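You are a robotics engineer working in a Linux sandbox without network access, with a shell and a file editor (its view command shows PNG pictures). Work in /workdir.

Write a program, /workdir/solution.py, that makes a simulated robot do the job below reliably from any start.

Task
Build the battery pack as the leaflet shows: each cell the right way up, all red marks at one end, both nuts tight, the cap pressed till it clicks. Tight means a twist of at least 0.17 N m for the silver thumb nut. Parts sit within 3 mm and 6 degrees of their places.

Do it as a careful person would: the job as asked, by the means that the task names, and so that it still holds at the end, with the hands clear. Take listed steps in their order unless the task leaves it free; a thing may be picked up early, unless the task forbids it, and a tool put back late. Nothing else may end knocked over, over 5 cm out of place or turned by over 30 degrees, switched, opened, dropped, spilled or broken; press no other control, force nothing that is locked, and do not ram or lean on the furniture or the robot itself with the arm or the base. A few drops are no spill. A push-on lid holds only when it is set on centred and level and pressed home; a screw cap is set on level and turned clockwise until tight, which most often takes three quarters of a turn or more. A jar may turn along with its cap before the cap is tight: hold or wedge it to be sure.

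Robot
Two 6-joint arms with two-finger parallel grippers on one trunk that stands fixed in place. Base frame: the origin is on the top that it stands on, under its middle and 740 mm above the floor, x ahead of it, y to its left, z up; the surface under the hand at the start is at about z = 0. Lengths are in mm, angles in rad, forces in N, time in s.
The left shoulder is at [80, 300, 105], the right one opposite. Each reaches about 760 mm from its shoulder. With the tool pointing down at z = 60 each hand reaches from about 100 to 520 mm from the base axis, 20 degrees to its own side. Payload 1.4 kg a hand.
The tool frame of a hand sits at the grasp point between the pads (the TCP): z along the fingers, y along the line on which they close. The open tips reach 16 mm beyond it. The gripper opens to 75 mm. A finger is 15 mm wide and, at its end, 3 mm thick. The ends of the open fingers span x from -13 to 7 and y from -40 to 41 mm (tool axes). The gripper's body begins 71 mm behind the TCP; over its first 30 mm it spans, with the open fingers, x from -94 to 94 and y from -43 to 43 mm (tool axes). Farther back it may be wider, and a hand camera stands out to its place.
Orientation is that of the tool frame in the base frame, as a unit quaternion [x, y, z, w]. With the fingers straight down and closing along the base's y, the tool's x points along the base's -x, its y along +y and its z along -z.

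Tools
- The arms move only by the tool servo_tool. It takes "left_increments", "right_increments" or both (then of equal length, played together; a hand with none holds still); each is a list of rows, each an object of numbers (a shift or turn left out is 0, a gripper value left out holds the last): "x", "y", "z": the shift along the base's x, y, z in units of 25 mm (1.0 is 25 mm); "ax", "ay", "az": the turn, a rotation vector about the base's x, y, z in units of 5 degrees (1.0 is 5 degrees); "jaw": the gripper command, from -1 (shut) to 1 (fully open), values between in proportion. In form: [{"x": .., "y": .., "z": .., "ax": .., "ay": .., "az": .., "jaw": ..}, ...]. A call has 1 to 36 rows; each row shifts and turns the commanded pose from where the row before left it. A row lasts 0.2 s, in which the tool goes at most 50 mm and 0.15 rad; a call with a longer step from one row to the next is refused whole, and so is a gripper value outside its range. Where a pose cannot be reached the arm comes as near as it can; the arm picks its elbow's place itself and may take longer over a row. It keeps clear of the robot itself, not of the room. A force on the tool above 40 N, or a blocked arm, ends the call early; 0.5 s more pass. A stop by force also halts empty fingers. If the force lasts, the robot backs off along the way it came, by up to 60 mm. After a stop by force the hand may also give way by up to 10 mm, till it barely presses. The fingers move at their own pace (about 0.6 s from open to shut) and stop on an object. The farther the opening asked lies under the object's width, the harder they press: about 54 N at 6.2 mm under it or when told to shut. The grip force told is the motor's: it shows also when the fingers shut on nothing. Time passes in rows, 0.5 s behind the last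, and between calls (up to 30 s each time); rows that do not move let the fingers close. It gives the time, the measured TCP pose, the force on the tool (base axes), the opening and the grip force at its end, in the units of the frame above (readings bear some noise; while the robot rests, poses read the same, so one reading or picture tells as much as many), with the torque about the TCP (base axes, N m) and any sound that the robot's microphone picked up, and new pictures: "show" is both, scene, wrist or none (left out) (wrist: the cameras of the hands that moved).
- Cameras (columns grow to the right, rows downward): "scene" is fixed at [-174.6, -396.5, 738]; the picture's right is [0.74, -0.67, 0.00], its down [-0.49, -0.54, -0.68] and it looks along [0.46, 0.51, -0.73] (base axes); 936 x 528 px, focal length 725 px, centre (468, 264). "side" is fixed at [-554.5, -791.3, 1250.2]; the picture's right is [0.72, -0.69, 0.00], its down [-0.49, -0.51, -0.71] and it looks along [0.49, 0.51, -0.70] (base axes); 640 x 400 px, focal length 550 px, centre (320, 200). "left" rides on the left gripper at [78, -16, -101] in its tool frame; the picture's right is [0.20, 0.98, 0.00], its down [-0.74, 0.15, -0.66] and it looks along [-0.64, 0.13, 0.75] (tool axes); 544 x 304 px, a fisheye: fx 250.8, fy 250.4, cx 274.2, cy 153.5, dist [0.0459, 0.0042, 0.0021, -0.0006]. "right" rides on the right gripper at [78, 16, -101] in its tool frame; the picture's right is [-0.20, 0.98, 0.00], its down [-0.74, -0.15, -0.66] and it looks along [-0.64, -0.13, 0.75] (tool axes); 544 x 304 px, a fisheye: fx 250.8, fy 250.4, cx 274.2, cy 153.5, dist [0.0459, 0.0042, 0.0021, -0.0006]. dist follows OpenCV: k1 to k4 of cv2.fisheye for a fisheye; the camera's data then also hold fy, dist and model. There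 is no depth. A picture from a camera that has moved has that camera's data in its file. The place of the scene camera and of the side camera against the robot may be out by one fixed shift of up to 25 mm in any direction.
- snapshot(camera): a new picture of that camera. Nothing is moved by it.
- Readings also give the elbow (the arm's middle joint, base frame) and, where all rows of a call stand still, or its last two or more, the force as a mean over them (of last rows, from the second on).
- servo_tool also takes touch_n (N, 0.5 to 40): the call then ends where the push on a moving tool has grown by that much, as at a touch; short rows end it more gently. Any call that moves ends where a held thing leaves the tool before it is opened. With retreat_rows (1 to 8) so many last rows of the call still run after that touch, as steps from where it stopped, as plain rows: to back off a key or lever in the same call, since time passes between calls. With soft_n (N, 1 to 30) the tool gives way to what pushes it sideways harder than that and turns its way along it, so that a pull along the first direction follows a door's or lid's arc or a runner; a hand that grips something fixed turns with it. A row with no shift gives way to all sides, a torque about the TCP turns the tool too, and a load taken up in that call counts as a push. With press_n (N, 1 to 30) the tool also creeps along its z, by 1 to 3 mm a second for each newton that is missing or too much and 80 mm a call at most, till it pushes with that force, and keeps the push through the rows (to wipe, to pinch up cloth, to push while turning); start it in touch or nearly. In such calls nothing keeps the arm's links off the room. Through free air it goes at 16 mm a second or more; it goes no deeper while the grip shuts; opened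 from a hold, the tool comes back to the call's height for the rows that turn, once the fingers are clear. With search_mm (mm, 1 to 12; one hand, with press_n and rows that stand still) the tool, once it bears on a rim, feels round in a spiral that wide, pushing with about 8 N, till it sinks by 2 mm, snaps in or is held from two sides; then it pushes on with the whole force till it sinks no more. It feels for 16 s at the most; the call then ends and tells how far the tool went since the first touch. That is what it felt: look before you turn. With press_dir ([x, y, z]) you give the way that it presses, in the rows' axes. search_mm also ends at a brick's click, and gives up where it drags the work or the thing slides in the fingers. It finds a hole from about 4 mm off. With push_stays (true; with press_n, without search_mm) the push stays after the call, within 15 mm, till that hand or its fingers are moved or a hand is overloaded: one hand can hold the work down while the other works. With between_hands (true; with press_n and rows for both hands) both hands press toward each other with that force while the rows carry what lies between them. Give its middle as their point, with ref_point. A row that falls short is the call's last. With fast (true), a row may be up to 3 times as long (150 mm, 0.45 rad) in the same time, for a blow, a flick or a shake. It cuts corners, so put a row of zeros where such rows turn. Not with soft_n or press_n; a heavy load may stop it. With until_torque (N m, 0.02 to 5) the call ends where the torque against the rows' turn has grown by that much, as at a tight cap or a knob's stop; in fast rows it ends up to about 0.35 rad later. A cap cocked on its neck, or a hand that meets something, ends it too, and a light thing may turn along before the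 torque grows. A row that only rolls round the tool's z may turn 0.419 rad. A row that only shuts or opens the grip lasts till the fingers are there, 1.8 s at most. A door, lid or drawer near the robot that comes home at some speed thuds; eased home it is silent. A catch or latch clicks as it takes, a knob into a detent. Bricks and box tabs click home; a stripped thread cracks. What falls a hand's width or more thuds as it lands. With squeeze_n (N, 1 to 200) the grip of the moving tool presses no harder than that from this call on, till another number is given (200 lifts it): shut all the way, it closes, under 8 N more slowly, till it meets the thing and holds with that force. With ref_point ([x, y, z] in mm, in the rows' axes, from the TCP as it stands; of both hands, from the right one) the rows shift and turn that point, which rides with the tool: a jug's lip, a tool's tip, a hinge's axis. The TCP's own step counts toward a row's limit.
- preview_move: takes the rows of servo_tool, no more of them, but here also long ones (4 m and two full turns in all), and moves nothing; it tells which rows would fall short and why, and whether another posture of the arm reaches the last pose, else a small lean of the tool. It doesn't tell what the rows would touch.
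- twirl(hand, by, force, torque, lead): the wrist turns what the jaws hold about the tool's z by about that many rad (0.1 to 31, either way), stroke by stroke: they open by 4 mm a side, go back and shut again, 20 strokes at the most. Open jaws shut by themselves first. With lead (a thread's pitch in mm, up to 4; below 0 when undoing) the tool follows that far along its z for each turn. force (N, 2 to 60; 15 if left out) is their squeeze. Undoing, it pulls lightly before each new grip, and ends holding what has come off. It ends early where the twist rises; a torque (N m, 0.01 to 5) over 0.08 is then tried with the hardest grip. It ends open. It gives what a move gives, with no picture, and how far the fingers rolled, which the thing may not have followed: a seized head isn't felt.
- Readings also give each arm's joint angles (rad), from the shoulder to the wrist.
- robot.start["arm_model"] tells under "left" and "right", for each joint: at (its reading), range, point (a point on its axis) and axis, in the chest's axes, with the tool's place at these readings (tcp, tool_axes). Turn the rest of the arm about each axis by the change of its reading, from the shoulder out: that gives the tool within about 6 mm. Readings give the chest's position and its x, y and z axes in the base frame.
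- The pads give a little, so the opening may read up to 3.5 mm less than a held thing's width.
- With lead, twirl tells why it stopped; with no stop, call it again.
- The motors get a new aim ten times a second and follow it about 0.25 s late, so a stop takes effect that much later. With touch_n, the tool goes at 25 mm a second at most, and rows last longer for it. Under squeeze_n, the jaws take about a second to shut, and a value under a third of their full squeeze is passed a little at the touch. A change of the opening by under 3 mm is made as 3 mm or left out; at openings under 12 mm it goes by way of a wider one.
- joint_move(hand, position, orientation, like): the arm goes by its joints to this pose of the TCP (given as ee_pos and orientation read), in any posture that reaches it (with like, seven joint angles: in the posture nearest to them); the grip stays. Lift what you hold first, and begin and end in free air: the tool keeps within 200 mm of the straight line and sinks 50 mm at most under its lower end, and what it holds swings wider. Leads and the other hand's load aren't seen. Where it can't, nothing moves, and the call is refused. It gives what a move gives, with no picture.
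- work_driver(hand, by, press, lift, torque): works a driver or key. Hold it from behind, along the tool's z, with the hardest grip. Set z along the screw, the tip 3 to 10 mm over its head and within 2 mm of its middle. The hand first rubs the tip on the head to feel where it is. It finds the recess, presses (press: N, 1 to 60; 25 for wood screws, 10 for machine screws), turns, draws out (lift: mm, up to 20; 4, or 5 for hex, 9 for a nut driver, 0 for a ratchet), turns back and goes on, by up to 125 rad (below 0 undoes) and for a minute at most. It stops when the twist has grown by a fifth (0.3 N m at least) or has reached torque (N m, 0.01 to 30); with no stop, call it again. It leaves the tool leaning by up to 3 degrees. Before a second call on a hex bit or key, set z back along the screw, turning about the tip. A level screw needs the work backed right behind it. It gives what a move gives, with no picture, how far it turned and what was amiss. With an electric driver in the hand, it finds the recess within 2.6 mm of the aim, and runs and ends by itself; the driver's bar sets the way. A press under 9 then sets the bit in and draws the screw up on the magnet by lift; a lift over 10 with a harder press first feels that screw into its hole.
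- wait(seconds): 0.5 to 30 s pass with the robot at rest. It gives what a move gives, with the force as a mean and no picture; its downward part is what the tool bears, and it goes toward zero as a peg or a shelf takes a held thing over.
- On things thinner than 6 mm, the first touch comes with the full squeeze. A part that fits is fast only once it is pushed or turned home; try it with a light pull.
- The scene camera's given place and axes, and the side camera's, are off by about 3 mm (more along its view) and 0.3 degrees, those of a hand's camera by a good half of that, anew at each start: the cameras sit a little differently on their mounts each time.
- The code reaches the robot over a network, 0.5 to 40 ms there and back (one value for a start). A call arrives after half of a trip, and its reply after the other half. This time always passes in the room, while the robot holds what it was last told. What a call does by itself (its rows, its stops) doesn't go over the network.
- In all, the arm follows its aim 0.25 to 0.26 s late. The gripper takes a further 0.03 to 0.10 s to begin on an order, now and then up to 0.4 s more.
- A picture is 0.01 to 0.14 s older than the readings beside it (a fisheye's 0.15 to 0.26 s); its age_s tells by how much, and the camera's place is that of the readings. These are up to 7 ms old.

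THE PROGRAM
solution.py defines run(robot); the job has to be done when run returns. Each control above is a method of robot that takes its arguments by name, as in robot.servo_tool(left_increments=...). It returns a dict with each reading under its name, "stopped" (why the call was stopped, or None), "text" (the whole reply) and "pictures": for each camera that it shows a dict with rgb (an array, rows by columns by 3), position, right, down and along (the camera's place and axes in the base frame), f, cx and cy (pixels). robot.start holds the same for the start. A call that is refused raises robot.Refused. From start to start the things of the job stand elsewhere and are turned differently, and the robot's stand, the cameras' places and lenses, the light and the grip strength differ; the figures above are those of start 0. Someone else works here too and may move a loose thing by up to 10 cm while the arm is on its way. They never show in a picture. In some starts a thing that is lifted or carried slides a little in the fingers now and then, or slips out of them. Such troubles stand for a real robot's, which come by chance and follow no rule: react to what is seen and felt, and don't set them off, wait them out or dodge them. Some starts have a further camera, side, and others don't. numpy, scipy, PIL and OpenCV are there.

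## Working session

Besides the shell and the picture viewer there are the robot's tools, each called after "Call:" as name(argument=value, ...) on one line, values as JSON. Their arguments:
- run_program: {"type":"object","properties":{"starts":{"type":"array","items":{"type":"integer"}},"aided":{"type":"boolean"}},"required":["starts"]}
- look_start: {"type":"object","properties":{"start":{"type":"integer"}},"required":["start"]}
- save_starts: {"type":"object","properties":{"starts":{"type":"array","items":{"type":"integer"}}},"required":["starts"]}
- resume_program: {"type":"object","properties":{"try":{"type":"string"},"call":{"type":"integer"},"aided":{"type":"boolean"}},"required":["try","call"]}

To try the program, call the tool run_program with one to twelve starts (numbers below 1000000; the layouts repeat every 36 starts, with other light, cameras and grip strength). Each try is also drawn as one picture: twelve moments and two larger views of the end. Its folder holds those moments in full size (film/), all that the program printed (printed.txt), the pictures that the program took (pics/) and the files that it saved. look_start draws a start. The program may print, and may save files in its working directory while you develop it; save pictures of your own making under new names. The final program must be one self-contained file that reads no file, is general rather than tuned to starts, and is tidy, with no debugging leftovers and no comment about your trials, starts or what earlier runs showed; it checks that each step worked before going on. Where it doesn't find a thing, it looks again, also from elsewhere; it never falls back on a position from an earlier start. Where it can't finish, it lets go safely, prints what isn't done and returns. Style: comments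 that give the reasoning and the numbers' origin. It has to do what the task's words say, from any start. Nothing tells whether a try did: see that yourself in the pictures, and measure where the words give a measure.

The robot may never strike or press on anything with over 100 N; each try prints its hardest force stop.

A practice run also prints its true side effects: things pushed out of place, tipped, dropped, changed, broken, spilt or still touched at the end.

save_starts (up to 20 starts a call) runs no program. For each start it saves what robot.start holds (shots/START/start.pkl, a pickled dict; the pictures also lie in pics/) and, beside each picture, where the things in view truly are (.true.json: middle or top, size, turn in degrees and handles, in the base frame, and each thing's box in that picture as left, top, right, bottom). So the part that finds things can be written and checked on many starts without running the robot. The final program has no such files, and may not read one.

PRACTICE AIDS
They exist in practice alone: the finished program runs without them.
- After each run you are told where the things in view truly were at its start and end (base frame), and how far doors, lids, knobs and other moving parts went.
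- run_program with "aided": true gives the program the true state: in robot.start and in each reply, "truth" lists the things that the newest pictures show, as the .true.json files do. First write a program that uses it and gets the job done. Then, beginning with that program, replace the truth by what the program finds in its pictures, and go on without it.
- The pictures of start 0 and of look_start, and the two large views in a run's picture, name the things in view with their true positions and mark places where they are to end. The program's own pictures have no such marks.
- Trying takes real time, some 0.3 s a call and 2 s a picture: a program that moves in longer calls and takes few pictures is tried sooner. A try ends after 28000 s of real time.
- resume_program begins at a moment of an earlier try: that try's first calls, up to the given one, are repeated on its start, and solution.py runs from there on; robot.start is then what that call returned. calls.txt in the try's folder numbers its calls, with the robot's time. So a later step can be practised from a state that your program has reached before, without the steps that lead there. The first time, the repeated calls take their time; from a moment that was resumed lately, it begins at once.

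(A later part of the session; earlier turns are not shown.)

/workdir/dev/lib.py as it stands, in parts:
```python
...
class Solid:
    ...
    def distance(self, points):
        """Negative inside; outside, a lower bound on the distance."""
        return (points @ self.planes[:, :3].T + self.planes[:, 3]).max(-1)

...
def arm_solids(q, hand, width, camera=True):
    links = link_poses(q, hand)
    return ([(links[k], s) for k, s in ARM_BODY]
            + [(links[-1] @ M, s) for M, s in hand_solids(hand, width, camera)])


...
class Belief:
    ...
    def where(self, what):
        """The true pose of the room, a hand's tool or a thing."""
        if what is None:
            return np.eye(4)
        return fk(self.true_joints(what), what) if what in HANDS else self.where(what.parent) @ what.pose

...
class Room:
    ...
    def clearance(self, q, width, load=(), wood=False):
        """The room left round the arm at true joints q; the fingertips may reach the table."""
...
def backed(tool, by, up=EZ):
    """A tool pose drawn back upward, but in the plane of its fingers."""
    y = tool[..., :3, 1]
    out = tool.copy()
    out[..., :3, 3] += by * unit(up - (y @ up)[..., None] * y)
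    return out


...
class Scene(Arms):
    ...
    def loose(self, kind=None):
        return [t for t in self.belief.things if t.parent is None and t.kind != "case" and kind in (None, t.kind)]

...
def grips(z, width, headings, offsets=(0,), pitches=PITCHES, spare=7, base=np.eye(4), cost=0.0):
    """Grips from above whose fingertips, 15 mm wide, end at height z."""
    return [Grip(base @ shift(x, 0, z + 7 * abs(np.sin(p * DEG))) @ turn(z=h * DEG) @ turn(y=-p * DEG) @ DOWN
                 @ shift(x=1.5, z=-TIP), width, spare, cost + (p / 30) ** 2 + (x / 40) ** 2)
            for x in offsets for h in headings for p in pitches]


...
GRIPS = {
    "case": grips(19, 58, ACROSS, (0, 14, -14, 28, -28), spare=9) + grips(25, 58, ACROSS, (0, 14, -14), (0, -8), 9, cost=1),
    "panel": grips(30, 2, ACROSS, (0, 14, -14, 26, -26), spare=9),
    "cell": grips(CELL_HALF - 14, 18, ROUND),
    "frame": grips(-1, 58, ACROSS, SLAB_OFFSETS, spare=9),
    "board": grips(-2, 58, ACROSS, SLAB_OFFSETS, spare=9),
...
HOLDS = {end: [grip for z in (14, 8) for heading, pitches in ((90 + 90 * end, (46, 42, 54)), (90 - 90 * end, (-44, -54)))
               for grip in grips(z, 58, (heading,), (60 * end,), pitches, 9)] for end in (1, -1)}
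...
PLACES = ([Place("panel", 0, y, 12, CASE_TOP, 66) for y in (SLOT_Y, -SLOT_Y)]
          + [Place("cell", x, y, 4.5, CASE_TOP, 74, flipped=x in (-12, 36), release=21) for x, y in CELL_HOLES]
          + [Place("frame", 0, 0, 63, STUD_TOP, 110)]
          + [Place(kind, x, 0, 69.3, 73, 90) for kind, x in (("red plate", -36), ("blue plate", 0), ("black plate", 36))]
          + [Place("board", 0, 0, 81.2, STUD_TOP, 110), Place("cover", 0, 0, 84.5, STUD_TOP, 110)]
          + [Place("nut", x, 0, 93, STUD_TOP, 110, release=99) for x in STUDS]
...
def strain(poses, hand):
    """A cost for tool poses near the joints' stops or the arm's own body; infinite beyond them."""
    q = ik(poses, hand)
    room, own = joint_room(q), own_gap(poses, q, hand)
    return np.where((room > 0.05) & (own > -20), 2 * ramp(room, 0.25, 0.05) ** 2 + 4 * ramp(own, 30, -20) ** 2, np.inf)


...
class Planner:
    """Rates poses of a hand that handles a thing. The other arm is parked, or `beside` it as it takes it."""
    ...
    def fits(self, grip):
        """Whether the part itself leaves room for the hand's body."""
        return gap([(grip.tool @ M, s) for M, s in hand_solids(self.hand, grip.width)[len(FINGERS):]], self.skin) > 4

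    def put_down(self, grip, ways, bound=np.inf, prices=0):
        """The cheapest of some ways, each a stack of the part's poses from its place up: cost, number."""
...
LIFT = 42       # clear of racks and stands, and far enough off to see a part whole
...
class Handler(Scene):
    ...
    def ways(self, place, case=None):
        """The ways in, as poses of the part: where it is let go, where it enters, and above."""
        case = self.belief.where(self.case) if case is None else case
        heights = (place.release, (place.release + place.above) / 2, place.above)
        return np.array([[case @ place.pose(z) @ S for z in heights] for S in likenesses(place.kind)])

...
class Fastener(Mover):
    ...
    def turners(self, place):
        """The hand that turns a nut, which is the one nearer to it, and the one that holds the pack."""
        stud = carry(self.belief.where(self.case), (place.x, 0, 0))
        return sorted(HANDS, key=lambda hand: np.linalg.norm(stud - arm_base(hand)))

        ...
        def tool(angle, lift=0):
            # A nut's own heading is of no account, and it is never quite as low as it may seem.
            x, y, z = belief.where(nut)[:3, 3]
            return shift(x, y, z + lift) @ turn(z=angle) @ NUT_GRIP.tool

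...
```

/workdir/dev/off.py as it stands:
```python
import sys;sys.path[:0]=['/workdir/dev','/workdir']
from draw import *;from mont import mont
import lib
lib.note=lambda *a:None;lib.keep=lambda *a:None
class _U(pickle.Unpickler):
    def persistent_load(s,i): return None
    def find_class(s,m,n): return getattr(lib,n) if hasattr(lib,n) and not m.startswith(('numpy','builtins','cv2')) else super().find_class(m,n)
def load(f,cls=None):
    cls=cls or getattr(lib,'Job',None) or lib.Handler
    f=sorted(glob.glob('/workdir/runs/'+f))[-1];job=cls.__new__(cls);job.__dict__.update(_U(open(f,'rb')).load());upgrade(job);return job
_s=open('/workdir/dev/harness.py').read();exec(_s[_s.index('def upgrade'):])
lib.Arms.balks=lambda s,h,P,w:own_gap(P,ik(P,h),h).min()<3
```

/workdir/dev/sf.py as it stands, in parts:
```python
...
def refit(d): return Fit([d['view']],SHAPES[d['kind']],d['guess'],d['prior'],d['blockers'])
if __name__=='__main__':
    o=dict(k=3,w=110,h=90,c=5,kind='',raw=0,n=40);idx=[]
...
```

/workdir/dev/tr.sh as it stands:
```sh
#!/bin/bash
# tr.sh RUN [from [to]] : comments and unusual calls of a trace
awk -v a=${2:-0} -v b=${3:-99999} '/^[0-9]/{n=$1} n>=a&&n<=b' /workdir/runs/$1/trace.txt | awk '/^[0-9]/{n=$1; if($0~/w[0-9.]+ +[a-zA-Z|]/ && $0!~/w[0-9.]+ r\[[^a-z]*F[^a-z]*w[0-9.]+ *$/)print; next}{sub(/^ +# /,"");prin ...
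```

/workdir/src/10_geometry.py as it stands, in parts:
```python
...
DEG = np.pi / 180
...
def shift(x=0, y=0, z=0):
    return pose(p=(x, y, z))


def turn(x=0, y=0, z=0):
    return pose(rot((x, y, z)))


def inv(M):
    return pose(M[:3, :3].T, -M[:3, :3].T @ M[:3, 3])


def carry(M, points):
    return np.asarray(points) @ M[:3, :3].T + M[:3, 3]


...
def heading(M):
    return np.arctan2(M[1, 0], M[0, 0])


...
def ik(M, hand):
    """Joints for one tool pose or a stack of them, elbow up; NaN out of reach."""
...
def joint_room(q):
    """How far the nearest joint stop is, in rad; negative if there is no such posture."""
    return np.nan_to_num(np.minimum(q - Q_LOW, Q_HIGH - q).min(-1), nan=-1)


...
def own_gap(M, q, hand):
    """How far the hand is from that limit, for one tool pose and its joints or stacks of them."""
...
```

View /workdir/v/a.png

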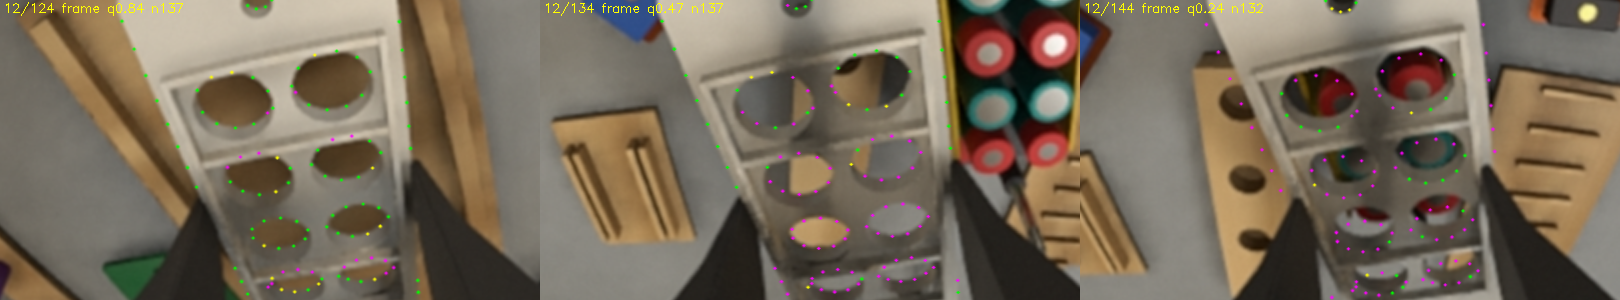

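```bash
cd /workdir && cat > dev/why.py <<'E'
import sys;sys.path[:0]=['/workdir/dev','/workdir']
from off import *
def why(j,hand,thing,choices,ways=None):
    b=j.belief;P=Planner(j,hand,thing);M=b.where(thing);out=[]
    for g in choices:
        picks=np.array([backed(M@g.tool,by) for by in(0,15,LIFT)]);q=ik(picks,hand)
        r=f"p{round(np.arccos(np.clip(-g.tool[2,2],-1,1))/DEG)} {g.tool[:3,3].round()} x{g.tool[0,0]:.1f} jr{joint_room(q).min():.2f} own{own_gap(picks,q,hand).min():.0f}"
        if joint_room(q).min()>0.05:
            r+=f" fits{P.fits(g)} clr{min(P.room.clearance(x,g.open) for x in q):.0f}"
            bodies=arm_solids(q[0],hand,g.open)[2:];d=np.min([s.distance(carry(inv(B),P.room.hard)) for B,s in bodies],0);r+=f" at{P.room.hard[d.argmin()].round()}"
            if ways is not None: r+=f" put{P.put_down(g,ways)[0]:.1f}"
            out.append(r)
    print(hand,len(out),'of',len(choices),*out[:12],sep='\n  ')
if __name__=='__main__':
    j=load('042_start16/keep/*_s21.pkl');print(j.turners(PLACES[-2]));why(j,j.turners(PLACES[-2])[1],j.case,HOLDS[-1])
    j=load('042_start17/keep/*_s19.pkl');print(j.turners(PLACES[-3]));why(j,j.turners(PLACES[-3])[1],j.case,HOLDS[1])
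    j=load('042_start20/keep/*_s3.pkl');why(j,'left',j.loose('panel')[0],GRIPS['panel'],j.ways(PLACES[1]))
    j=load('042_start23/keep/*_s3.pkl');why(j,'left',j.loose('panel')[0],GRIPS['panel'],j.ways(PLACES[1]))
E
./py dev/why.py
```

```text
['left', 'right']
right
  0
  of
  10
['right', 'left']
left
  0
  of
  10
left
  2
  of
  80
  p12 [-24.   0.  47.] x-1.0 jr0.06 own175 fitsTrue clr-1 at[528. 216. 101.] putinf
  p24 [-21.   0.  48.] x-0.9 jr0.05 own174 fitsTrue clr-0 at[516. 220.  77.] putinf
left
  2
  of
  80
  p12 [-24.   0.  47.] x-1.0 jr0.06 own175 fitsTrue clr9 at[476. 268.  22.] putinf
  p24 [-21.   0.  48.] x-0.9 jr0.06 own175 fitsTrue clr4 at[484. 292.  37.] putinf
```

```bash
cd /workdir && grep -E "FAILED|STEP|found|plan |seated|hover|lower 99|touch" runs/042_start23/trace.txt | awk '/STEP 18/{f=1} f' | cut -c6-90 | tr '\n' ';' | cut -c1-3500; echo; for s in 13 14 15 18 19 21; do grep times runs/042_start$s/trace.txt; done
```

```text
STEP 18 put in the nut at x -60, y 0 of the case;plan nut left 0.07 pitch 8 [-4.  0. 20.];lower 99 [1.8 3.2 2.2];touch [ 1.2  3.  -0.5];hover [ 0.  -0.   0.4];lower 99 [-0.4  0.4  0.6];seated True [0.2 0.6 0.3] [-0.4 -1.2 -0. ];STEP 19 run the first nut down;STEP 20 put in the nut at x 60, y 0 of the case;plan nut left 0.08 pitch 8 [-4.  0. 20.];lower 99 [ 0.8  4.1 -1.5];hover [ 0.1 -0.3  1.2];lower 99 [ 0.7 -1.   1.8];seated True [ 0.4 -5.1 -5.8] [10.7 -3.3  0.1];FAILED the nut does not sit in its place;plan nut right 1.51 pitch 16 [ 6. -0. 20.];FAILED the nut is not where it was;found cap [206.  95.   1.] 63 1 0.75;found cap [206.  95.   1.] 63 1 0.87;found cap [207.  95.   1.] 63 1 0.79;found cap [206.  94.   1.] 63 1 0.87;found cap [207.  95.   1.] 64 2 0.82;found cap [206.  95.   0.] 64 2 0.77;found cap [206.  95.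   0.] 63 1 0.78;found cap [206.  94.   1.] 62 1 0.78;found nut [ 52. 752.  -1.] 0 4 0.26;plan nut left 5.92 pitch 32 [ 9. -3. 19.];FAILED the nut is not where it was;found cap [206.  95.   1.] 63 2 0.77;found cap [206.  95.   1.] 62 1 0.79;found nut [220. 738.   5.] 0 2 0.25;plan nut left 3.34 pitch 16 [ 5. -3. 20.];FAILED the nut is not where it was;found cap [206.  95.   1.] 63 1 0.77;found cap [206.  94.   1.] 63 1 0.76;found cap [206.  95.   0.] 63 1 0.79;found nut [  7. 785.  -3.] 0 3 0.21;plan nut left 3.31 pitch 16 [ 5. -3. 20.];FAILED the nut is not where it was;found cap [206.  94.   1.] 63 1 0.86;found nut [  8. 756.   1.] 0 5 0.21;plan nut left 5.14 pitch 32 [ 8. -5. 19.];FAILED the nut is not where it was;

   # times [45, 87, 33, 28, 37, 32, 53, 72, 34, 46, 68, 79, 45, 59, 34, 82, 39, 103, 38, 173, 46, 268, 79, 40]
   # times [45, 0, 49, 40, 41, 31, 57, 64, 29, 32, 59, 73, 40, 34, 39, 31, 26, 28, 40, 164, 33, 244, 112, 39]
   # times [45, 76, 26, 26, 29, 35, 159, 66, 33, 36, 77, 169, 42, 43, 114, 37, 35, 39, 116, 182, 38, 244, 106, 36]
   # times [45, 73, 24, 24, 40, 40, 56, 66, 31, 34, 66, 74, 36, 47, 35, 33, 80, 33, 39, 168, 27, 260, 74, 45]
   # times [46, 103, 39, 35, 33, 31, 54, 74, 30, 30, 63, 76, 35, 108, 38, 39, 35, 37, 32, 174, 35, 237, 93, 35]
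   # times [45, 90, 40, 54, 31, 35, 62, 68, 34, 34, 59, 71, 32, 64, 48, 31, 106, 30, 36, 171, 27, 241, 100, 47]
```

```bash
cd /workdir && cat > /tmp/a.py <<'E'
from off import *
for run,s,pl,end in (('042_start16',21,-2,-1),('042_start17',19,-3,1)):
    j=load(f'{run}/keep/*_s{s}.pkl');h=j.turners(PLACES[pl])[1];M=j.belief.where(j.case);print(M[:3,3],heading(M)/DEG,h)
    for g in HOLDS[end][:5]: print(g.tool[:3,3].round(),(ik(M@g.tool,h)/DEG).round(),(ik(backed(M@g.tool,42),h)/DEG).round())
# feasibility of the left hand's hold over places of the end, by the axis heading
def holds(pitches,end=1):
    return [g for hd,ps in ((90+90*end,pitches),(90-90*end,[-p for p in pitches])) for g in grips(14,58,(hd,),(60*end,),ps,9)]
for ps in ((42,46,54),(42,54,62,70)):
  print(ps)
  for x in (200,250,300,350):
    o=''
    for a in (60,75,90,105,120,135):
        o+=f'  a{a}:'
        for y in range(-140,141,20):
            M=shift(x,y)@turn(z=a*DEG)
            c=min(strain(np.array([backed(M@g.tool,b) for b in (0,42)]),'left').max() for g in holds(ps))
            o+='.' if c==np.inf else str(int(c))
    print(x,o)
E
./py /tmp/a.py; ./py dev/sf.py 042_start23 k=3 w=130 h=100 c=4 $(W=60 dev/tr.sh 042_start23 | awk '/STEP 20/{f=1} /not where/{if(f)g=1} f&&!g&&/fit.* nut /{sub("fit","",$2);print $2}' | tail -8)
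```

```text
[357.69  92.68  -0.14] -75.08627236260739 right
[-73.   0.  29.] [ 65.  nan  nan  nan -27. 150.] [ 65.  nan  nan  nan -27. 150.]
[-72.   0.  30.] [ 64.  nan  nan  nan -26. 147.] [ 64.  nan  nan  nan -26. 147.]
[-74.   0.  28.] [ 66.  nan  nan  nan -30. 155.] [ 66.  nan  nan  nan -30. 155.]
[-70.   0.  31.] [ 68.  nan  nan  nan -25. -28.] [ 68.  nan  nan  nan -25. -28.]
[-72.   0.  30.] [ 69.  nan  nan  nan -28. -23.] [ 69.  nan  nan  nan -28. -23.]
[249.11 -86.1   -0.07] -75.0220486982392 left
[73. -0. 29.] [ -67.   nan   nan   nan    6. -174.] [ -67.   nan   nan   nan    6. -174.]
[72. -0. 30.] [ -67.   nan   nan   nan    5. -174.] [ -67.   nan   nan   nan    5. -174.]
[74. -0. 28.] [ -67.   nan   nan   nan    6. -175.] [ -67.   nan   nan   nan    6. -175.]
[70.  0. 31.] [-68.  nan  nan  nan   5.   5.] [-68.  nan  nan  nan   5.   5.]
[72.  0. 30.] [-68.  nan  nan  nan   6.   4.] [-68.  nan  nan  nan   6.   4.]
(42, 46, 54)
200   a60:000000000000000  a75:000000000000000  a90:000000000000000  a105:000000000001100  a120:00000000013....  a135:000000000003...
250   a60:000000000000000  a75:000000000000000  a90:000000000000000  a105:000000000000000  a120:000000000000111  a135:0000000000015..
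300   a60:000000000000000  a75:000000000000000  a90:000000000000000  a105:000000000000000  a120:000000000000000  a135:000000000000000
350   a60:00000000000001.  a75:000000000000000  a90:000000000000000  a105:000000000000000  a120:000000000000000  a135:000000000000000
(42, 54, 62, 70)
200   a60:000000000000000  a75:000000000000000  a90:000000000000000  a105:000000000001100  a120:00000000013....  a135:000000000003...
250   a60:000000000000000  a75:000000000000000  a90:000000000000000  a105:000000000000000  a120:000000000000111  a135:0000000000015..
300   a60:000000000000000  a75:000000000000000  a90:000000000000000  a105:000000000000000  a120:000000000000000  a135:000000000000000
350   a60:00000000000001.  a75:000000000000000  a90:000000000000000  a105:000000000000000  a120:000000000000000  a135:000000000000000
```

View /workdir/v/a.png

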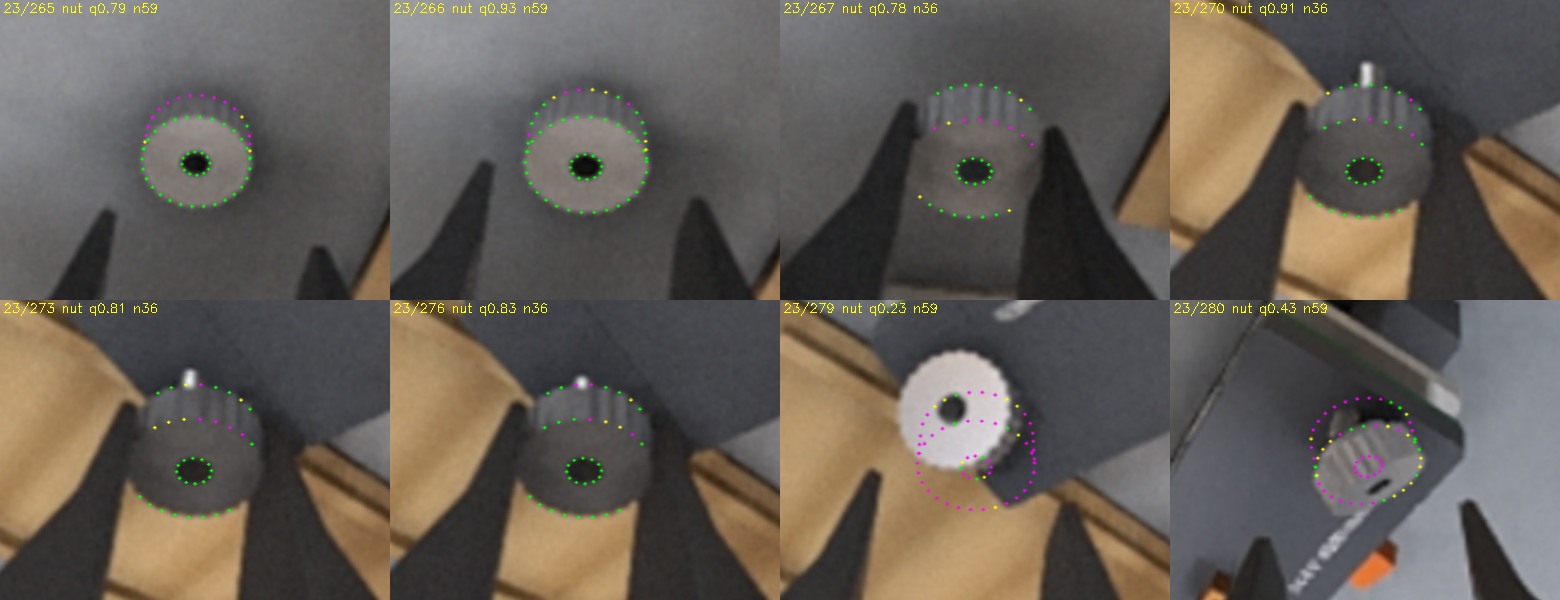

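```bash
cd /workdir && awk '/STEP 20/{f=1} /not where/{if(f)g=1} f&&!g' runs/042_start23/trace.txt | sed 's/attempt>fit>//;s/insert>//;s/, /,/g' | cut -c1-130 | tail -52; for s in 13 14 15 16 17 18 19 21 23; do echo -n "$s: "; awk '/STEP (18|20)/{f=1;printf " || "} /STEP (19|21)/{f=0} f&&/lower|touch/{sub(/^ +# /,"");gsub(/ +/," ");printf "%s",$0}' runs/042_start$s/trace.txt | sed 's/lower 99//g'; echo; done
```

```text
   # fit265 l nut q0.81 n59 ok d[2.1,-0.9,-1.6] [0.7,-1.2,0.0] sd[3.5,3.2,4.7]
873 t1465.2 bring>fetch>take>close_in>glide n2  l[419.8,171.3,40.6] F[2,0,1] w35.9  
874 t1465.9 bring>fetch>take>close_in>see>look n1 {'show': 'wrist'} l[419.7,171.3,40.4] F[0,0,0] w35.9  
   # fit266 l nut q0.93 n59 ok d[1.0,0.2,-1.2] [0.2,-0.7,-0.0] sd[2.2,0.9,3.0]
875 t1467.0 bring>fetch>take>close_in>glide n3  l[422.1,170.3,22.9] F[2,0,1] w35.9  
876 t1467.8 bring>fetch>take>close_in>settle n1  l[420.8,170.5,19.7] F[0,-1,1] w35.9  
   # grip miss [ 0.1 -0.1  0.7]
877 t1468.9 bring>fetch>take>shut>jaws n2  l[420.2,170.5,19.9] F[0,0,0] w23.5  
   # width 23.5 of 23.5
878 t1470.2 bring>fetch>take>withdraw>glide n4  l[418.3,171.1,58.6] F[-2,1,-2] w23.5  
879 t1470.9 bring>fetch>take>see>look n1 {'show': 'wrist'} l[419.1,171.9,59.6] F[5,-2,1] w23.5  
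   # fit267 l nut q0.78 n36 ok d[0.7,0.2,-0.6] [-0.3,-0.2,0.1] sd[2.1,0.4,2.4]
880 t1474.9 approach>travel n15  l[237.6,-26.9,133.9] F[1,1,0] w23.5  
881 t1475.6 approach>see>look n1 {'show': 'wrist'} l[237.7,-26.8,134.0] F[0,0,1] w23.5  
   # fit268 l cover q0.68 n97 ok d[-0.2,0.2,1.1] [-0.1,-0.2,-0.3] sd[1.9,2.0,1.0]
   # fit269 l case q0.45 n16 BAD d[-0.0,0.1,-0.1] [-0.0,-0.0,0.0] sd[0.4,0.5,0.8]
   # fit270 l nut q0.91 n36 ok d[0.9,0.2,-1.0] [-0.1,-0.5,0.0] sd[1.8,0.4,2.1]
882 t1476.4 enter>glide n1  l[240.6,-26.8,129.5] F[-1,2,-1] w23.5  
883 t1477.1 enter>see>look n1 {'show': 'wrist'} l[240.6,-26.8,129.6] F[0,0,-2] w23.5  
   # fit271 l cover q0.68 n94 ok d[-0.4,0.1,0.5] [-0.1,-0.1,0.0] sd[0.4,0.5,0.7]
   # fit272 l case q0.40 n16 BAD d[0.0,0.1,0.0] [0.0,0.0,0.0] sd[0.4,0.4,0.7]
   # fit273 l nut q0.81 n36 ok d[1.0,0.2,-1.1] [-0.1,-0.3,0.0] sd[1.7,0.4,2.0]
884 t1478.2 enter>lower n2  l[240.8,-27.6,122.1] F[0,-1,0] w23.5  
   # lower 99 [ 0.8  4.1 -1.5]
885 t1478.9 enter>glide n1  l[240.5,-27.6,126.7] F[-2,4,-3] w23.5  
886 t1479.6 enter>glide n1  l[238.3,-26.4,127.5] F[0,1,-1] w23.5  
887 t1480.3 enter>settle n1  l[237.5,-25.2,131.5] F[2,-1,0] w23.5  
888 t1481.0 enter>see>look n1 {'show': 'wrist'} l[237.5,-25.1,131.4] F[0,-1,1] w23.5  
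   # fit274 l cover q0.74 n95 ok d[0.5,-0.4,0.3] [-0.1,-0.1,-0.1] sd[0.7,0.7,0.8]
   # fit275 l case q0.59 n16 ok d[-0.0,0.0,-0.0] [-0.0,0.0,0.0] sd[0.4,0.5,0.8]
   # fit276 l nut q0.86 n36 ok d[1.0,0.2,-1.2] [-0.2,-0.2,0.0] sd[1.7,0.4,2.0]
889 t1481.8 enter>settle n1  l[235.8,-24.6,131.5] F[0,1,-1] w23.5  
890 t1482.5 enter>settle n1  l[236.2,-25.4,132.8] F[-2,2,-2] w23.5  
891 t1483.3 enter>settle n1  l[236.1,-26.0,132.6] F[-4,7,-4] w23.5  
   # hover [ 0.1 -0.3  1.2]
892 t1484.5 enter>goes_in>goes_in><genexpr>>lower n3  l[235.1,-26.4,125.2] F[1,-2,2] w23.5  
   # lower 99 [ 0.7 -1.   1.8]
893 t1485.6 release>jaws n2  l[234.7,-26.4,123.4] F[0,0,1] w32.5  
894 t1486.7 release>withdraw>glide n3  l[234.3,-25.0,153.4] F[-1,2,-2] w32.5  
895 t1487.4 release>see>look n1 {'show': 'wrist'} l[234.3,-25.0,153.4] F[-1,1,-1] w32.5  
   # fit277 l cover q0.81 n92 ok d[0.1,0.3,0.5] [-0.0,-0.1,-0.0] sd[0.9,0.9,0.9]
   # fit278 l case q0.44 n14 BAD d[-0.0,0.0,-0.0] [-0.0,0.0,0.0] sd[0.4,0.5,0.8]
   # fit279 l nut q0.59 n37 ok d[-4.5,-4.3,-4.0] [5.4,-10.1,0.0] sd[1.8,1.1,3.0]
   # seated True [ 0.4 -5.1 -5.8] [10.7 -3.3  0.1]
   # FAILED the nut does not sit in its place
896 t1488.6 attempt>back_off>jaws n2  l[234.0,-25.2,153.5] F[-1,1,-1] w44.5  
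897 t1489.8 attempt>back_off>withdraw>glide n3  l[233.2,-23.9,177.6] F[-3,7,-4] w44.5  
898 t1493.8 attempt>back_off>park>travel n16  l[266.8,350.3,238.3] F[2,0,2] w44.5  
   # plan nut right 1.51 pitch 16 [ 6. -0. 20.]
899 t1502.8 bring>fetch>take>close_in>travel n25  r[238.3,-42.6,156.5] F[-2,-4,-2] w35.5  
900 t1503.5 bring>fetch>take>close_in>see>look n1 {'show': 'wrist'} r[238.2,-42.6,156.3] F[-1,-2,0] w35.5  
   # fit280 r nut q0.41 n58 BAD d[-1.0,0.6,-0.7] [5.0,-0.7,0.3] sd[2.7,1.9,3.3]
13:  || 709 t1001.6 attempt>fit>insert>enter>lower n3 l[279.3, 89.7, 124.4] F[2, -1, 5] w23.4  [0.3 4. 1.4]touch [-1.1 4. -0.5]719 t1009.7 attempt>fit>insert>enter>goes_in>goes_in><genexpr>>lower n3 l[274.9, 88.5, 121.2] F[1, -1, 2] w23.4  [0.2 0.5 0.2] || 796 t1208.5 attempt>fit>insert>enter>lower n2 r[248.3, -12.9, 123.5] F[1, 2, 3] w23.0  [0.2 4.1 3. ]touch [ 0.5 4.2 -0.4]802 t1213.6 attempt>fit>insert>enter>goes_in>goes_in><genexpr>>lower n2 r[242.7, -11.4, 123.5] F[1, 2, 5] w23.0  [ 1.1 -0. 3.7]805 t1216.2 attempt>fit>insert>enter>goes_in>goes_in><genexpr>>lower n2 r[243.1, -10.0, 123.1] F[2, 3, 6] w23.0  [-0.6 -0.2 3.3]810 t1220.3 attempt>fit>insert>enter>goes_in>goes_in><genexpr>>lower n2 r[243.6, -10.5, 123.2] F[1, 4, 5] w22.9  [0. 0.1 3.5]817 t1226.2 attempt>fit>insert>enter>goes_in>goes_in><genexpr>>lower n3 r[245.6, -10.6, 123.5] F[1, 3, 3] w22.9  [-0.7 1. 3.5]821 t1229.6 attempt>fit>insert>enter>goes_in>goes_in><genexpr>>lower n2 r[244.0, -9.0, 119.6] F[-2, -4, -2] w22.4  [-1.7 -0.9 -0.2]
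14:  || 558 t749.2 attempt>fit>insert>enter>lower n3 l[314.5, 49.4, 121.8] F[1, -2, 4] w22.5  [1. 6.6 2.2]touch [ 0.7 6. -0.5]566 t755.6 attempt>fit>insert>enter>goes_in>goes_in><genexpr>>lower n3 l[308.9, 48.9, 118.4] F[3, -1, 3] w22.2  [ 0.3 0.5 -0. ] || 647 t946.7 attempt>fit>insert>enter>lower n3 r[309.9, -57.5, 122.7] F[-1, 2, 3] w22.2  [2.3 3.2 1.5]touch [ 2.6 3.7 -0.5]654 t952.4 attempt>fit>insert>enter>goes_in>goes_in><genexpr>>lower n3 r[305.8, -53.5, 119.0] F[-1, -1, 0] w22.2  [-0.5 0.5 -0.4]
15:  || 776 t1194.8 attempt>fit>insert>enter>lower n3 l[288.4, 49.0, 124.1] F[0, -1, 2] w21.9  [-0.1 2. -0.6]782 t1200.1 attempt>fit>insert>enter>goes_in>goes_in><genexpr>>lower n3 l[286.8, 49.0, 124.7] F[0, 0, 2] w21.9  [-0.3 1. 0.1] || 866 t1415.1 attempt>fit>insert>enter>lower n2 r[320.3, -65.4, 124.9] F[0, 1, 4] w22.2  [-0.6 4.1 2.2]touch [-0.3 4.4 -0.5]873 t1421.0 attempt>fit>insert>enter>goes_in>goes_in><genexpr>>lower n3 r[316.0, -66.2, 122.4] F[2, 2, 2] w22.2  [0.1 0. 0.7]
16:  || 872 t1375.2 attempt>fit>insert>enter>lower n3 l[343.7, 137.3, 125.8] F[3, -3, 4] w22.2  [-0.2 -0.2 1.8]touch [-0.4 0.3 -0.5]878 t1380.3 attempt>fit>insert>enter>goes_in>goes_in><genexpr>>lower n3 l[343.5, 135.4, 122.3] F[-3, 2, 0] w22.2  [ 0.3 0.4 -0.3] || 992 t1647.3 attempt>fit>insert>enter>lower n2 l[380.1, 23.1, 126.3] F[3, -2, 4] w23.8  [-1.9 2.7 1.2]touch [-1.2 2.6 -0.5]998 t1652.4 attempt>fit>insert>enter>goes_in>goes_in><genexpr>>lower n3 l[377.4, 20.5, 122.3] F[3, 0, 3] w23.8  [-0.4 -0.2 -0.7]
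17:  || 759 t1147.7 attempt>fit>insert>enter>lower n2 r[234.0, -14.0, 127.3] F[0, 2, 4] w22.4  [0.6 3.8 2.9]touch [ 0.6 4. -0.4]766 t1153.3 attempt>fit>insert>enter>goes_in>goes_in><genexpr>>lower n2 r[228.6, -13.7, 123.7] F[2, 0, 1] w22.4  [-0.3 -0.3 0.1]
18:  || 569 t864.8 attempt>fit>insert>enter>lower n3 l[289.9, 53.8, 122.1] F[1, -2, 5] w22.8  [-1.6 4.7 2.8]touch [-1.5 4.1 -0.4]577 t871.5 attempt>fit>insert>enter>goes_in>goes_in><genexpr>>lower n3 l[286.8, 51.3, 118.5] F[-2, 1, 1] w22.5  [-0.2 1.6 -0.1] || 653 t1061.9 attempt>fit>insert>enter>lower n2 r[287.4, -61.4, 128.0] F[0, 1, 4] w23.5  [-0.8 3.5 3.9]touch [-0.8 3.6 -0.4]659 t1066.9 attempt>fit>insert>enter>goes_in>goes_in><genexpr>>lower n2 r[284.4, -61.7, 124.5] F[1, 0, 0] w23.5  [-0.3 0.5 0. ]
19:  || 625 t928.2 attempt>fit>insert>enter>lower n3 l[221.7, -35.5, 124.9] F[2, -3, 5] w22.0  [1.1 5. 1.3]touch [ 2.1 5.7 -0.5]633 t934.7 attempt>fit>insert>enter>goes_in>goes_in><genexpr>>lower n2 l[229.3, -38.6, 121.6] F[2, -3, 2] w22.0  [-1.1 -0.7 -0.5] || 713 t1139.4 attempt>fit>insert>enter>lower n2 r[238.2, 77.6, 119.8] F[-2, 4, 5] w22.0  [0.5 1.5 1.9]touch [ 0.5 1.1 -0.4]718 t1143.8 attempt>fit>insert>enter>goes_in>goes_in><genexpr>>lower n3 r[241.2, 76.6, 116.5] F[0, 2, 3] w22.0  [ 0.1 -0.1 -0. ]
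21:  || 633 t959.8 attempt>fit>insert>enter>lower n3 l[254.7, 42.6, 124.9] F[2, -3, 5] w23.5  [0.1 3.7 2.3]touch [-0.4 3.7 -0.5]641 t966.4 attempt>fit>insert>enter>goes_in>goes_in><genexpr>>lower n3 l[251.5, 39.8, 121.9] F[1, -3, 2] w23.3  [1.6 1. 0.3] || 723 t1160.3 attempt>fit>insert>enter>lower n3 l[258.1, -76.7, 125.8] F[1, -2, 3] w23.5  [0.9 2.6 2.7]touch [ 0.3 2.5 -0.4]728 t1164.8 attempt>fit>insert>enter>goes_in>goes_in><genexpr>>lower n3 l[255.1, -77.8, 122.1] F[3, -4, 4] w23.5  [ 1.6 0.2 -0.2]
23:  || 797 t1282.7 attempt>fit>insert>enter>lower n2 l[277.3, 87.4, 126.1] F[-1, 0, 4] w23.1  [1.8 3.2 2.2]touch [ 1.2 3. -0.5]804 t1288.5 attempt>fit>insert>enter>goes_in>goes_in><genexpr>>lower n3 l[275.4, 89.3, 123.2] F[4, -5, 4] w22.9  [-0.4 0.4 0.6] || 884 t1478.2 attempt>fit>insert>enter>lower n2 l[240.8, -27.6, 122.1] F[0, -1, 0] w23.5  [ 0.8 4.1 -1.5]892 t1484.5 attempt>fit>insert>enter>goes_in>goes_in><genexpr>>lower n3 l[235.1, -26.4, 125.2] F[1, -2, 2] w23.5  [ 0.7 -1. 1.8]
```

```bash
cd /workdir && cat > /tmp/a.py <<'E'
from off import *
j=load('042_start20/keep/*_s3.pkl');M=j.belief.where(j.loose('panel')[0]);print(M[:3,3],heading(M)/DEG)
for g in GRIPS['panel'][:16]: print(g.tool[:3,3].round(),(ik(M@g.tool,'left')/DEG).round(),(ik(backed(M@g.tool,42),'left')/DEG).round())
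print('span of roll by radius and pitch, nut at z 93')
for p in (0,8,16,24,32,42):
    g=grips(3,23.5,(0,),pitches=(p,))[0];g2=grips(3,23.5,(0,),pitches=(-p,))[0];o=[]
    for r in range(340,521,20):
      for gg in (g,g2):
        f=list(joint_room(ik(np.array([shift(60+r,300,99)@turn(z=a*DEG)@gg.tool for a in range(0,360,4)]),'left'))>.1)
        o.append(4*max((f[i:]+f[:i]+[False]).index(False) for i in range(90)))
    print(p,list(zip(o[::2],o[1::2])))
E
./py /tmp/a.py; for s in 16 23; do W=120 dev/tr.sh 042_start$s | grep -B4 -A1 -m1 "panel is not where"; done; grep -h "FAILED" runs/042_*/trace.txt | sort | uniq -c | sort -rn; grep -h -E "left the tool|thud" runs/042_*/trace.txt | cut -c1-150
```

```text
[475.84 229.19  -1.29] 81.7045622405599
[-2.  0. 46.] [ -4.  41. -22.  76.  -1. -85.] [ -4.  42. -33.  86.  -1. -85.]
[-4.  0. 47.] [ -7.  40. -23.  76.   7. -89.] [ -7.  42. -34.  87.   7. -89.]
[-6.  0. 47.] [-10.  41. -24.  78.  15. -92.] [-10.  42. -35.  88.  15. -92.]
[-8.  0. 47.] [-14.  42. -25.  80.  22. -96.] [-14.  43. -37.  90.  22. -96.]
[-10.   0.  46.] [ -17.   44.  -27.   82.   30. -100.] [ -17.   45.  -39.   93.   30. -100.]
[-12.   0.  46.] [ -21.   47.  -30.   87.   39. -106.] [ -21.   49.  -42.   98.   39. -106.]
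[ 2.  0. 47.] [  1.  43. -23.  76. -12. -80.] [  1.  44. -34.  86. -12. -80.]
[ 5.  0. 48.] [  5.  46. -25.  78. -23. -75.] [  5.  47. -34.  88. -23. -75.]
[ 2. -0. 46.] [-15.  41. -23.  76.  -1.  84.] [-15.  42. -34.  86.  -1.  84.]
[ 4. -0. 47.] [-11.  40. -23.  76.  -9.  87.] [-11.  42. -35.  87.  -9.  87.]
[ 6. -0. 47.] [ -8.  40. -23.  77. -17.  91.] [ -8.  42. -35.  88. -17.  91.]
[ 8. -0. 47.] [ -4.  41. -24.  79. -25.  94.] [ -5.  43. -36.  89. -25.  94.]
[10. -0. 46.] [ -1.  43. -25.  81. -32.  98.] [ -1.  44. -37.  91. -32.  98.]
[12. -0. 46.] [  3.  46. -28.  86. -41. 105.] [  3.  47. -39.  96. -41. 105.]
[-2.  0. 47.] [-19.  43. -25.  77.  10.  79.] [-19.  44. -36.  87.  10.  79.]
[-5.  0. 48.] [-24.  47. -27.  80.  21.  74.] [-24.  48. -37.  90.  21.  74.]
span of roll by radius and pitch, nut at z 93
0 [(236, 236), (236, 236), (64, 64), (32, 32), (8, 8), (0, 0), (0, 0), (0, 0), (0, 0), (0, 0)]
8 [(228, 60), (228, 48), (220, 40), (180, 32), (124, 24), (0, 16), (0, 0), (0, 0), (0, 0), (0, 0)]
16 [(212, 48), (196, 44), (188, 40), (172, 32), (156, 24), (140, 20), (108, 16), (68, 8), (0, 4), (0, 0)]
24 [(188, 44), (188, 40), (180, 36), (172, 32), (164, 28), (148, 24), (140, 20), (124, 12), (100, 8), (68, 4)]
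32 [(180, 40), (172, 40), (172, 36), (164, 32), (164, 28), (156, 28), (148, 24), (140, 20), (124, 12), (116, 8)]
42 [(172, 40), (164, 36), (164, 36), (164, 32), (156, 28), (156, 24), (148, 24), (148, 20), (140, 20), (132, 12)]
63 site 12.8 12.5
63 STEP 2 put in the panel at x 0,y 25.4 of the case
63 plan panel left 0.44 pitch 8 [18. -0. 47.]
65 fit0 l panel q0.42 n39 BAD d[0.1,-0.2,-0.1] [0.3,0.2,-0.1] sd[3.6,3.5,4.4]
65 FAILED the panel is not where it was
92 pack 1.01 [-0.1  -0.55 -3.48 -0.02 -0.    0.  ]
     12    # FAILED the pack cannot be held where it stands
      9    # FAILED the nut is not where it was
      9    # FAILED no hand can get at the panel
      5    # FAILED no frame could be brought
      3    # FAILED the pack is not to be seen
      3    # FAILED the blue plate is not where it was
      1    # FAILED the red plate is not where it was
      1    # FAILED the panel is not where it was
      1    # FAILED the nut does not sit in its place
      1    # FAILED the frame does not go in
      1    # FAILED the cover slipped from the fingers
      1    # FAILED the cell does not go in
      1    # FAILED the case is not where it was
      1    # FAILED the board is not where it was
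      1    # FAILED the black plate does not sit in its place
      1    # FAILED the black plate does not go in
      1    # FAILED no hand can get at the board
      1    # FAILED no blue plate could be brought
644 t885.3 attempt>fit>bring>fetch>take>withdraw>glide n4  r[461.9, -143.9, 72.5] F[0, 0, 0] w0.0 stopped in row 4 (right hand): the held thing left t
```

```bash
cd /workdir && cat > dev/fail.sh <<'E'
#!/bin/bash
# fail.sh RUN pattern [before] [after]
W=${W:-125} dev/tr.sh $1 | grep -m${M:-1} -B${3:-3} -A${4:-6} "FAILED.*$2" | sed 's/ sd\[.*//'
E
chmod +x dev/fail.sh; f(){ echo "== $1 $2"; W=100 dev/tr.sh 042_start$1 0 24 | grep "found $2" | tr '\n' ';'; echo; M=$3 dev/fail.sh 042_start$1 "$2 is not" 2 9 | grep -E "$2|FAIL"; }; f 15 nut; f 16 nut 2; f 16 "red plate"; f 21 board; f 22 nut; f 23 "blue plate"
```

```text
== 15 nut
23 found nut [ 212. -117.   -7.] 0 2 0.86;
730 plan nut left 0.07 pitch 8 [-1.  4. 20.]
733 fit304 l nut q0.45 n58 BAD d[1.4,-2.2,3.3] [0.1,0.7,0.0]
733 FAILED the nut is not where it was
760 found nut [ 212. -116.    1.] 0 1 0.85
760 found nut [254. -50.   0.] 0 1 0.68
760 plan nut left 0.21 pitch 12 [-2.  0. 20.]
763 fit305 l nut q0.90 n45 ok d[0.4,0.5,-0.0] [-0.2,0.7,0.0]
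765 fit306 l nut q0.78 n51 ok d[0.8,0.2,0.8] [-0.1,0.3,0.0]
== 16 nut
23 found nut [216. 156.  -2.] 0 2 0.78;
749 plan nut left 0.07 pitch 8 [-4.  0. 20.]
752 fit249 l nut q0.36 n58 BAD d[2.7,0.4,-0.1] [0.3,-1.1,0.0]
752 FAILED the nut is not where it was
827 found nut [180.  40.   1.] 0 3 0.69
827 found nut [217. 156.  -0.] 0 2 0.65
827 plan nut left 0.08 pitch 8 [-2.  3. 20.]
829 fit250 l nut q0.43 n58 BAD d[0.5,0.4,1.3] [-1.1,-0.3,0.0]
829 FAILED the nut is not where it was
856 found nut [217. 156.  -0.] 0 2 0.68
856 plan nut left 0.17 pitch 12 [ 0.  2. 20.]
858 fit251 l nut q0.82 n51 ok d[0.2,0.6,-1.1] [-0.8,0.9,-0.0]
860 fit252 l nut q0.72 n51 ok d[0.4,0.7,-0.3] [-0.3,0.1,0.0]
866 fit253 l nut q0.81 n37 ok d[-0.1,-0.2,0.1] [-0.1,-0.3,0.0]
== 16 red plate
23 found red plate [422.  56.  -8.] 131 1 0.64;
477 plan red plate left 0.57 pitch 8 [ 4. -0. 21.]
479 fit161 l red plate q0.00 n62 BAD d[-0.0,0.0,0.0] [0.0,-0.0,-0.0]
479 FAILED the red plate is not where it was
506 found red plate [454. 107.  -4.] 132 2 0.66
506 plan red plate left 1.28 pitch 8 [ 4. -0. 21.]
508 fit162 l red plate q0.90 n62 ok d[-0.5,1.4,0.2] [0.6,1.5,-0.6]
== 21 board
23 found board [127. -79.   2.] -16 2 0.62;
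539 plan board right 0.19 pitch 8 [-10.  -0.  15.]
541 fit232 r board q0.41 n145 BAD d[2.4,0.4,1.0] [0.2,-0.8,-0.1]
541 FAILED the board is not where it was
568 found board [128. -79.   3.] -16 2 0.62
568 plan board left 0.47 pitch 16 [ 8.  0. 15.]
570 fit233 l board q0.89 n112 ok d[-0.6,-2.4,0.6] [-0.3,-0.5,-0.2]
572 fit234 l board q0.87 n119 ok d[-0.2,-0.8,0.1] [0.0,-0.1,-0.1]
== 22 nut
23 found nut [288. -78.   2.] 0 1 0.83;23 found nut [240.  24.   3.] 0 1 0.7;
42 relocate nut right 1.06 pitch 0 [-1. -0. 19.]
44 fit5 r nut q0.43 n52 BAD d[0.9,0.4,-2.2] [-0.5,0.1,-0.0]
44 FAILED the nut is not where it was
71 found nut [288. -78.   1.] 0 1 0.81
== 23 blue plate

623 plan blue plate left 0.71 pitch 0 [ 2. -0. 20.]
625 fit180 l blue plate q0.00 n86 BAD d[0.0,0.0,0.0] [0.0,0.0,-0.0]
625 FAILED the blue plate is not where it was
652 found blue plate [418.  14.  -2.] 97 1 0.44
652 plan blue plate right 1.34 pitch 16 [-6.  0. 21.]
```

```bash
cd /workdir && echo == 15; dev/fail.sh 042_start15 "cell does not" 22 1 | grep -v "fit.* cell q"; dev/fail.sh 042_start15 "case is not" 12 2; echo == 13;  dev/fail.sh 042_start13 "plate does not" 12 8; echo == 17; dev/fail.sh 042_start17 "plate does not" 110 0 | grep -E "lower|touch|width" | sed 's/^[0-9]* lower 69.3//' | tr -s ' ' | tr '\n' ' '
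```

```text
== 15
178 grip miss [ 0.2 -0.  -0.2]
179 width 16.8 of 18
185 fit53 l case q0.64 n117 ok d[-0.1,-0.3,0.3] [-0.0,-0.1,-0.1]
189 fit55 l case q0.66 n126 ok d[-0.1,-0.0,0.0] [-0.1,-0.1,-0.1]
191 hover [0.4 0.5 0.6]
192 lower 25 [-0.3  1.1  1.4]
193 lower 21 [-0.7  0.8  4.9]
197 fit57 l case q0.67 n122 ok d[0.2,-0.4,0.1] [-0.1,-0.1,-0.1]
198 hover [ 0.  -0.7  0.6]
199 lower 25 [ 1.  -0.8  0.8]
200 lower 21 [ 0.6 -0.3  4.4]
204 fit59 l case q0.65 n125 ok d[-0.1,-0.1,0.1] [-0.1,-0.1,-0.0]
205 hover [-0.2 -0.7  0.1]
206 lower 25 [ 0.3 -1.   0.6]
207 lower 21 [-0.4  0.5  4.5]
210 fit61 l case q0.66 n123 ok d[0.0,-0.5,-0.2] [-0.1,0.0,-0.1]
210 FAILED the cell does not go in
212 show [351.  -2. 266.] [-0.2 -1.  -0. ] 0.02
426 grip miss [ 0.1 -1.2 -0.3]
427 width 16.8 of 18
430 fit151 r cell q0.68 n24 ok d[-1.5,-0.2,1.1] [0.5,-3.3,0.0]
434 fit152 r case q0.47 n39 BAD d[0.9,-1.9,-0.0] [-0.8,0.7,1.5]
434 fit153 r cell q0.00 n0 BAD d[0.0,0.0,0.0] [0.0,0.0,0.0]
434 fit154 r cell q0.00 n0 BAD d[0.9,0.1,-1.9] [-0.2,-0.2,-0.0]
434 fit155 r cell q0.00 n0 BAD d[0.0,0.0,0.0] [0.0,0.0,0.0]
434 fit156 r cell q0.00 n0 BAD d[0.0,0.0,0.0] [0.0,0.0,0.0]
434 fit157 r cell q0.00 n0 BAD d[0.0,0.0,0.0] [0.0,0.0,0.0]
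434 fit158 r cell q1.00 n8 BAD d[-1.0,-1.0,0.8] [0.1,0.1,0.1]
434 fit159 r cell q1.00 n9 BAD d[-1.3,-0.4,0.4] [0.1,0.1,0.1]
434 fit160 r cell q0.53 n24 ok d[0.0,0.0,0.4] [0.0,-0.1,-0.0]
434 FAILED the case is not where it was
460 pack 0.78 [-0.57 -1.12 -5.67 -0.01  0.01  0.  ]
460 found frame [134. -71.   9.] 94 6 0.94
== 13
571 hover [ 0.4 -0.1 -0.7]
572 lower 69.3 [-0.1 -1.1  0.9]
575 fit209 r case q0.63 n54 ok d[-0.2,-0.3,-0.4] [-0.1,0.0,-0.0]
575 fit210 r frame q0.06 n60 BAD d[-0.1,0.2,0.1] [0.0,0.0,0.0]
575 fit211 r black plate q0.51 n59 BAD d[-0.4,0.2,12.8] [-5.1,-2.9,-0.1]
577 fit212 r frame q0.44 n57 BAD d[7.5,-0.1,0.5] [0.3,1.0,-0.9]
577 fit213 r case q0.70 n43 ok d[0.6,0.3,-0.7] [-0.1,-0.1,-0.1]
577 fit214 r black plate q0.53 n61 BAD d[-0.6,0.2,12.9] [-6.3,-5.5,-0.6]
579 fit215 r frame q0.46 n57 ok d[0.1,0.2,0.4] [0.0,-0.0,-0.0]
579 fit216 r case q0.69 n37 ok d[-0.1,0.2,-0.4] [-0.1,-0.1,-0.0]
579 fit217 r black plate q0.56 n63 ok d[-0.5,0.2,11.9] [-6.5,-6.1,-0.4]
579 seated True [-0.5  0.2 11.8] [-6.4 -6.1 -0.4]
579 FAILED the black plate does not sit in its place
582 plan black plate left 1.44 pitch 16 [-6.  0. 21.]
584 fit218 l black plate q0.66 n62 ok d[-0.5,0.0,-0.2] [0.6,-0.2,0.3]
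586 fit219 l black plate q0.56 n62 ok d[-0.2,-0.1,0.4] [0.7,-0.2,0.2]
588 grip miss [-0.7 -0.3  0.4]
589 width 32.8 of 33.4
591 fit220 l black plate q0.78 n46 ok d[-0.3,-0.1,-0.7] [-0.1,0.2,-0.0]
593 fit221 l frame q0.77 n27 ok d[0.1,-0.1,0.0] [-0.0,-0.0,-0.1]
593 fit222 l case q0.83 n12 BAD d[-0.1,-0.0,-0.3] [0.1,0.0,-0.0]
== 17
468 width 32.9 of 33.4 476 lower 69 [-0.4 3.4 2.7] 476 touch [-0.1 3.3 -0.5]  [0.6 0.7 0.6] 493 width 32.8 of 33.4 500 lower 69 [0.5 2.6 1.5] 500 touch [-0.8 2.5 -0.5]  [-0.4 -0.6 3.3]  [1.2 0.2 6. ]  [-0. -0. 2.5]  [0.2 0.1 6.3]  [-0.6 0.6 2.4]  [ 1.9 -1.7 6.2]  [ 0.9 -0.8 6.6]  [1.4 0.7 6.3]  [-0.3 -0.3 3.1]  [0.6 0.9 6.5]  [-0.9 0.3 3.2]  [-0.1 -1.8 2.6]  [0.1 2.1 5.8]  [-1.3 -0.1 7.2]  [-1. 1.1 2.7]  [-0.6 -1. 3.4]  [-1.3 -1.2 3.1]  [ 1.8 -1.3 6.5]  [-2.6 0.6 7. ]  [1.6 1.6 6.5]  [2.7 0.3 6.3]  [ 1. -1.6 6.5]  [0.3 1.4 2.8]  [-0.9 2. 2.7] 
```

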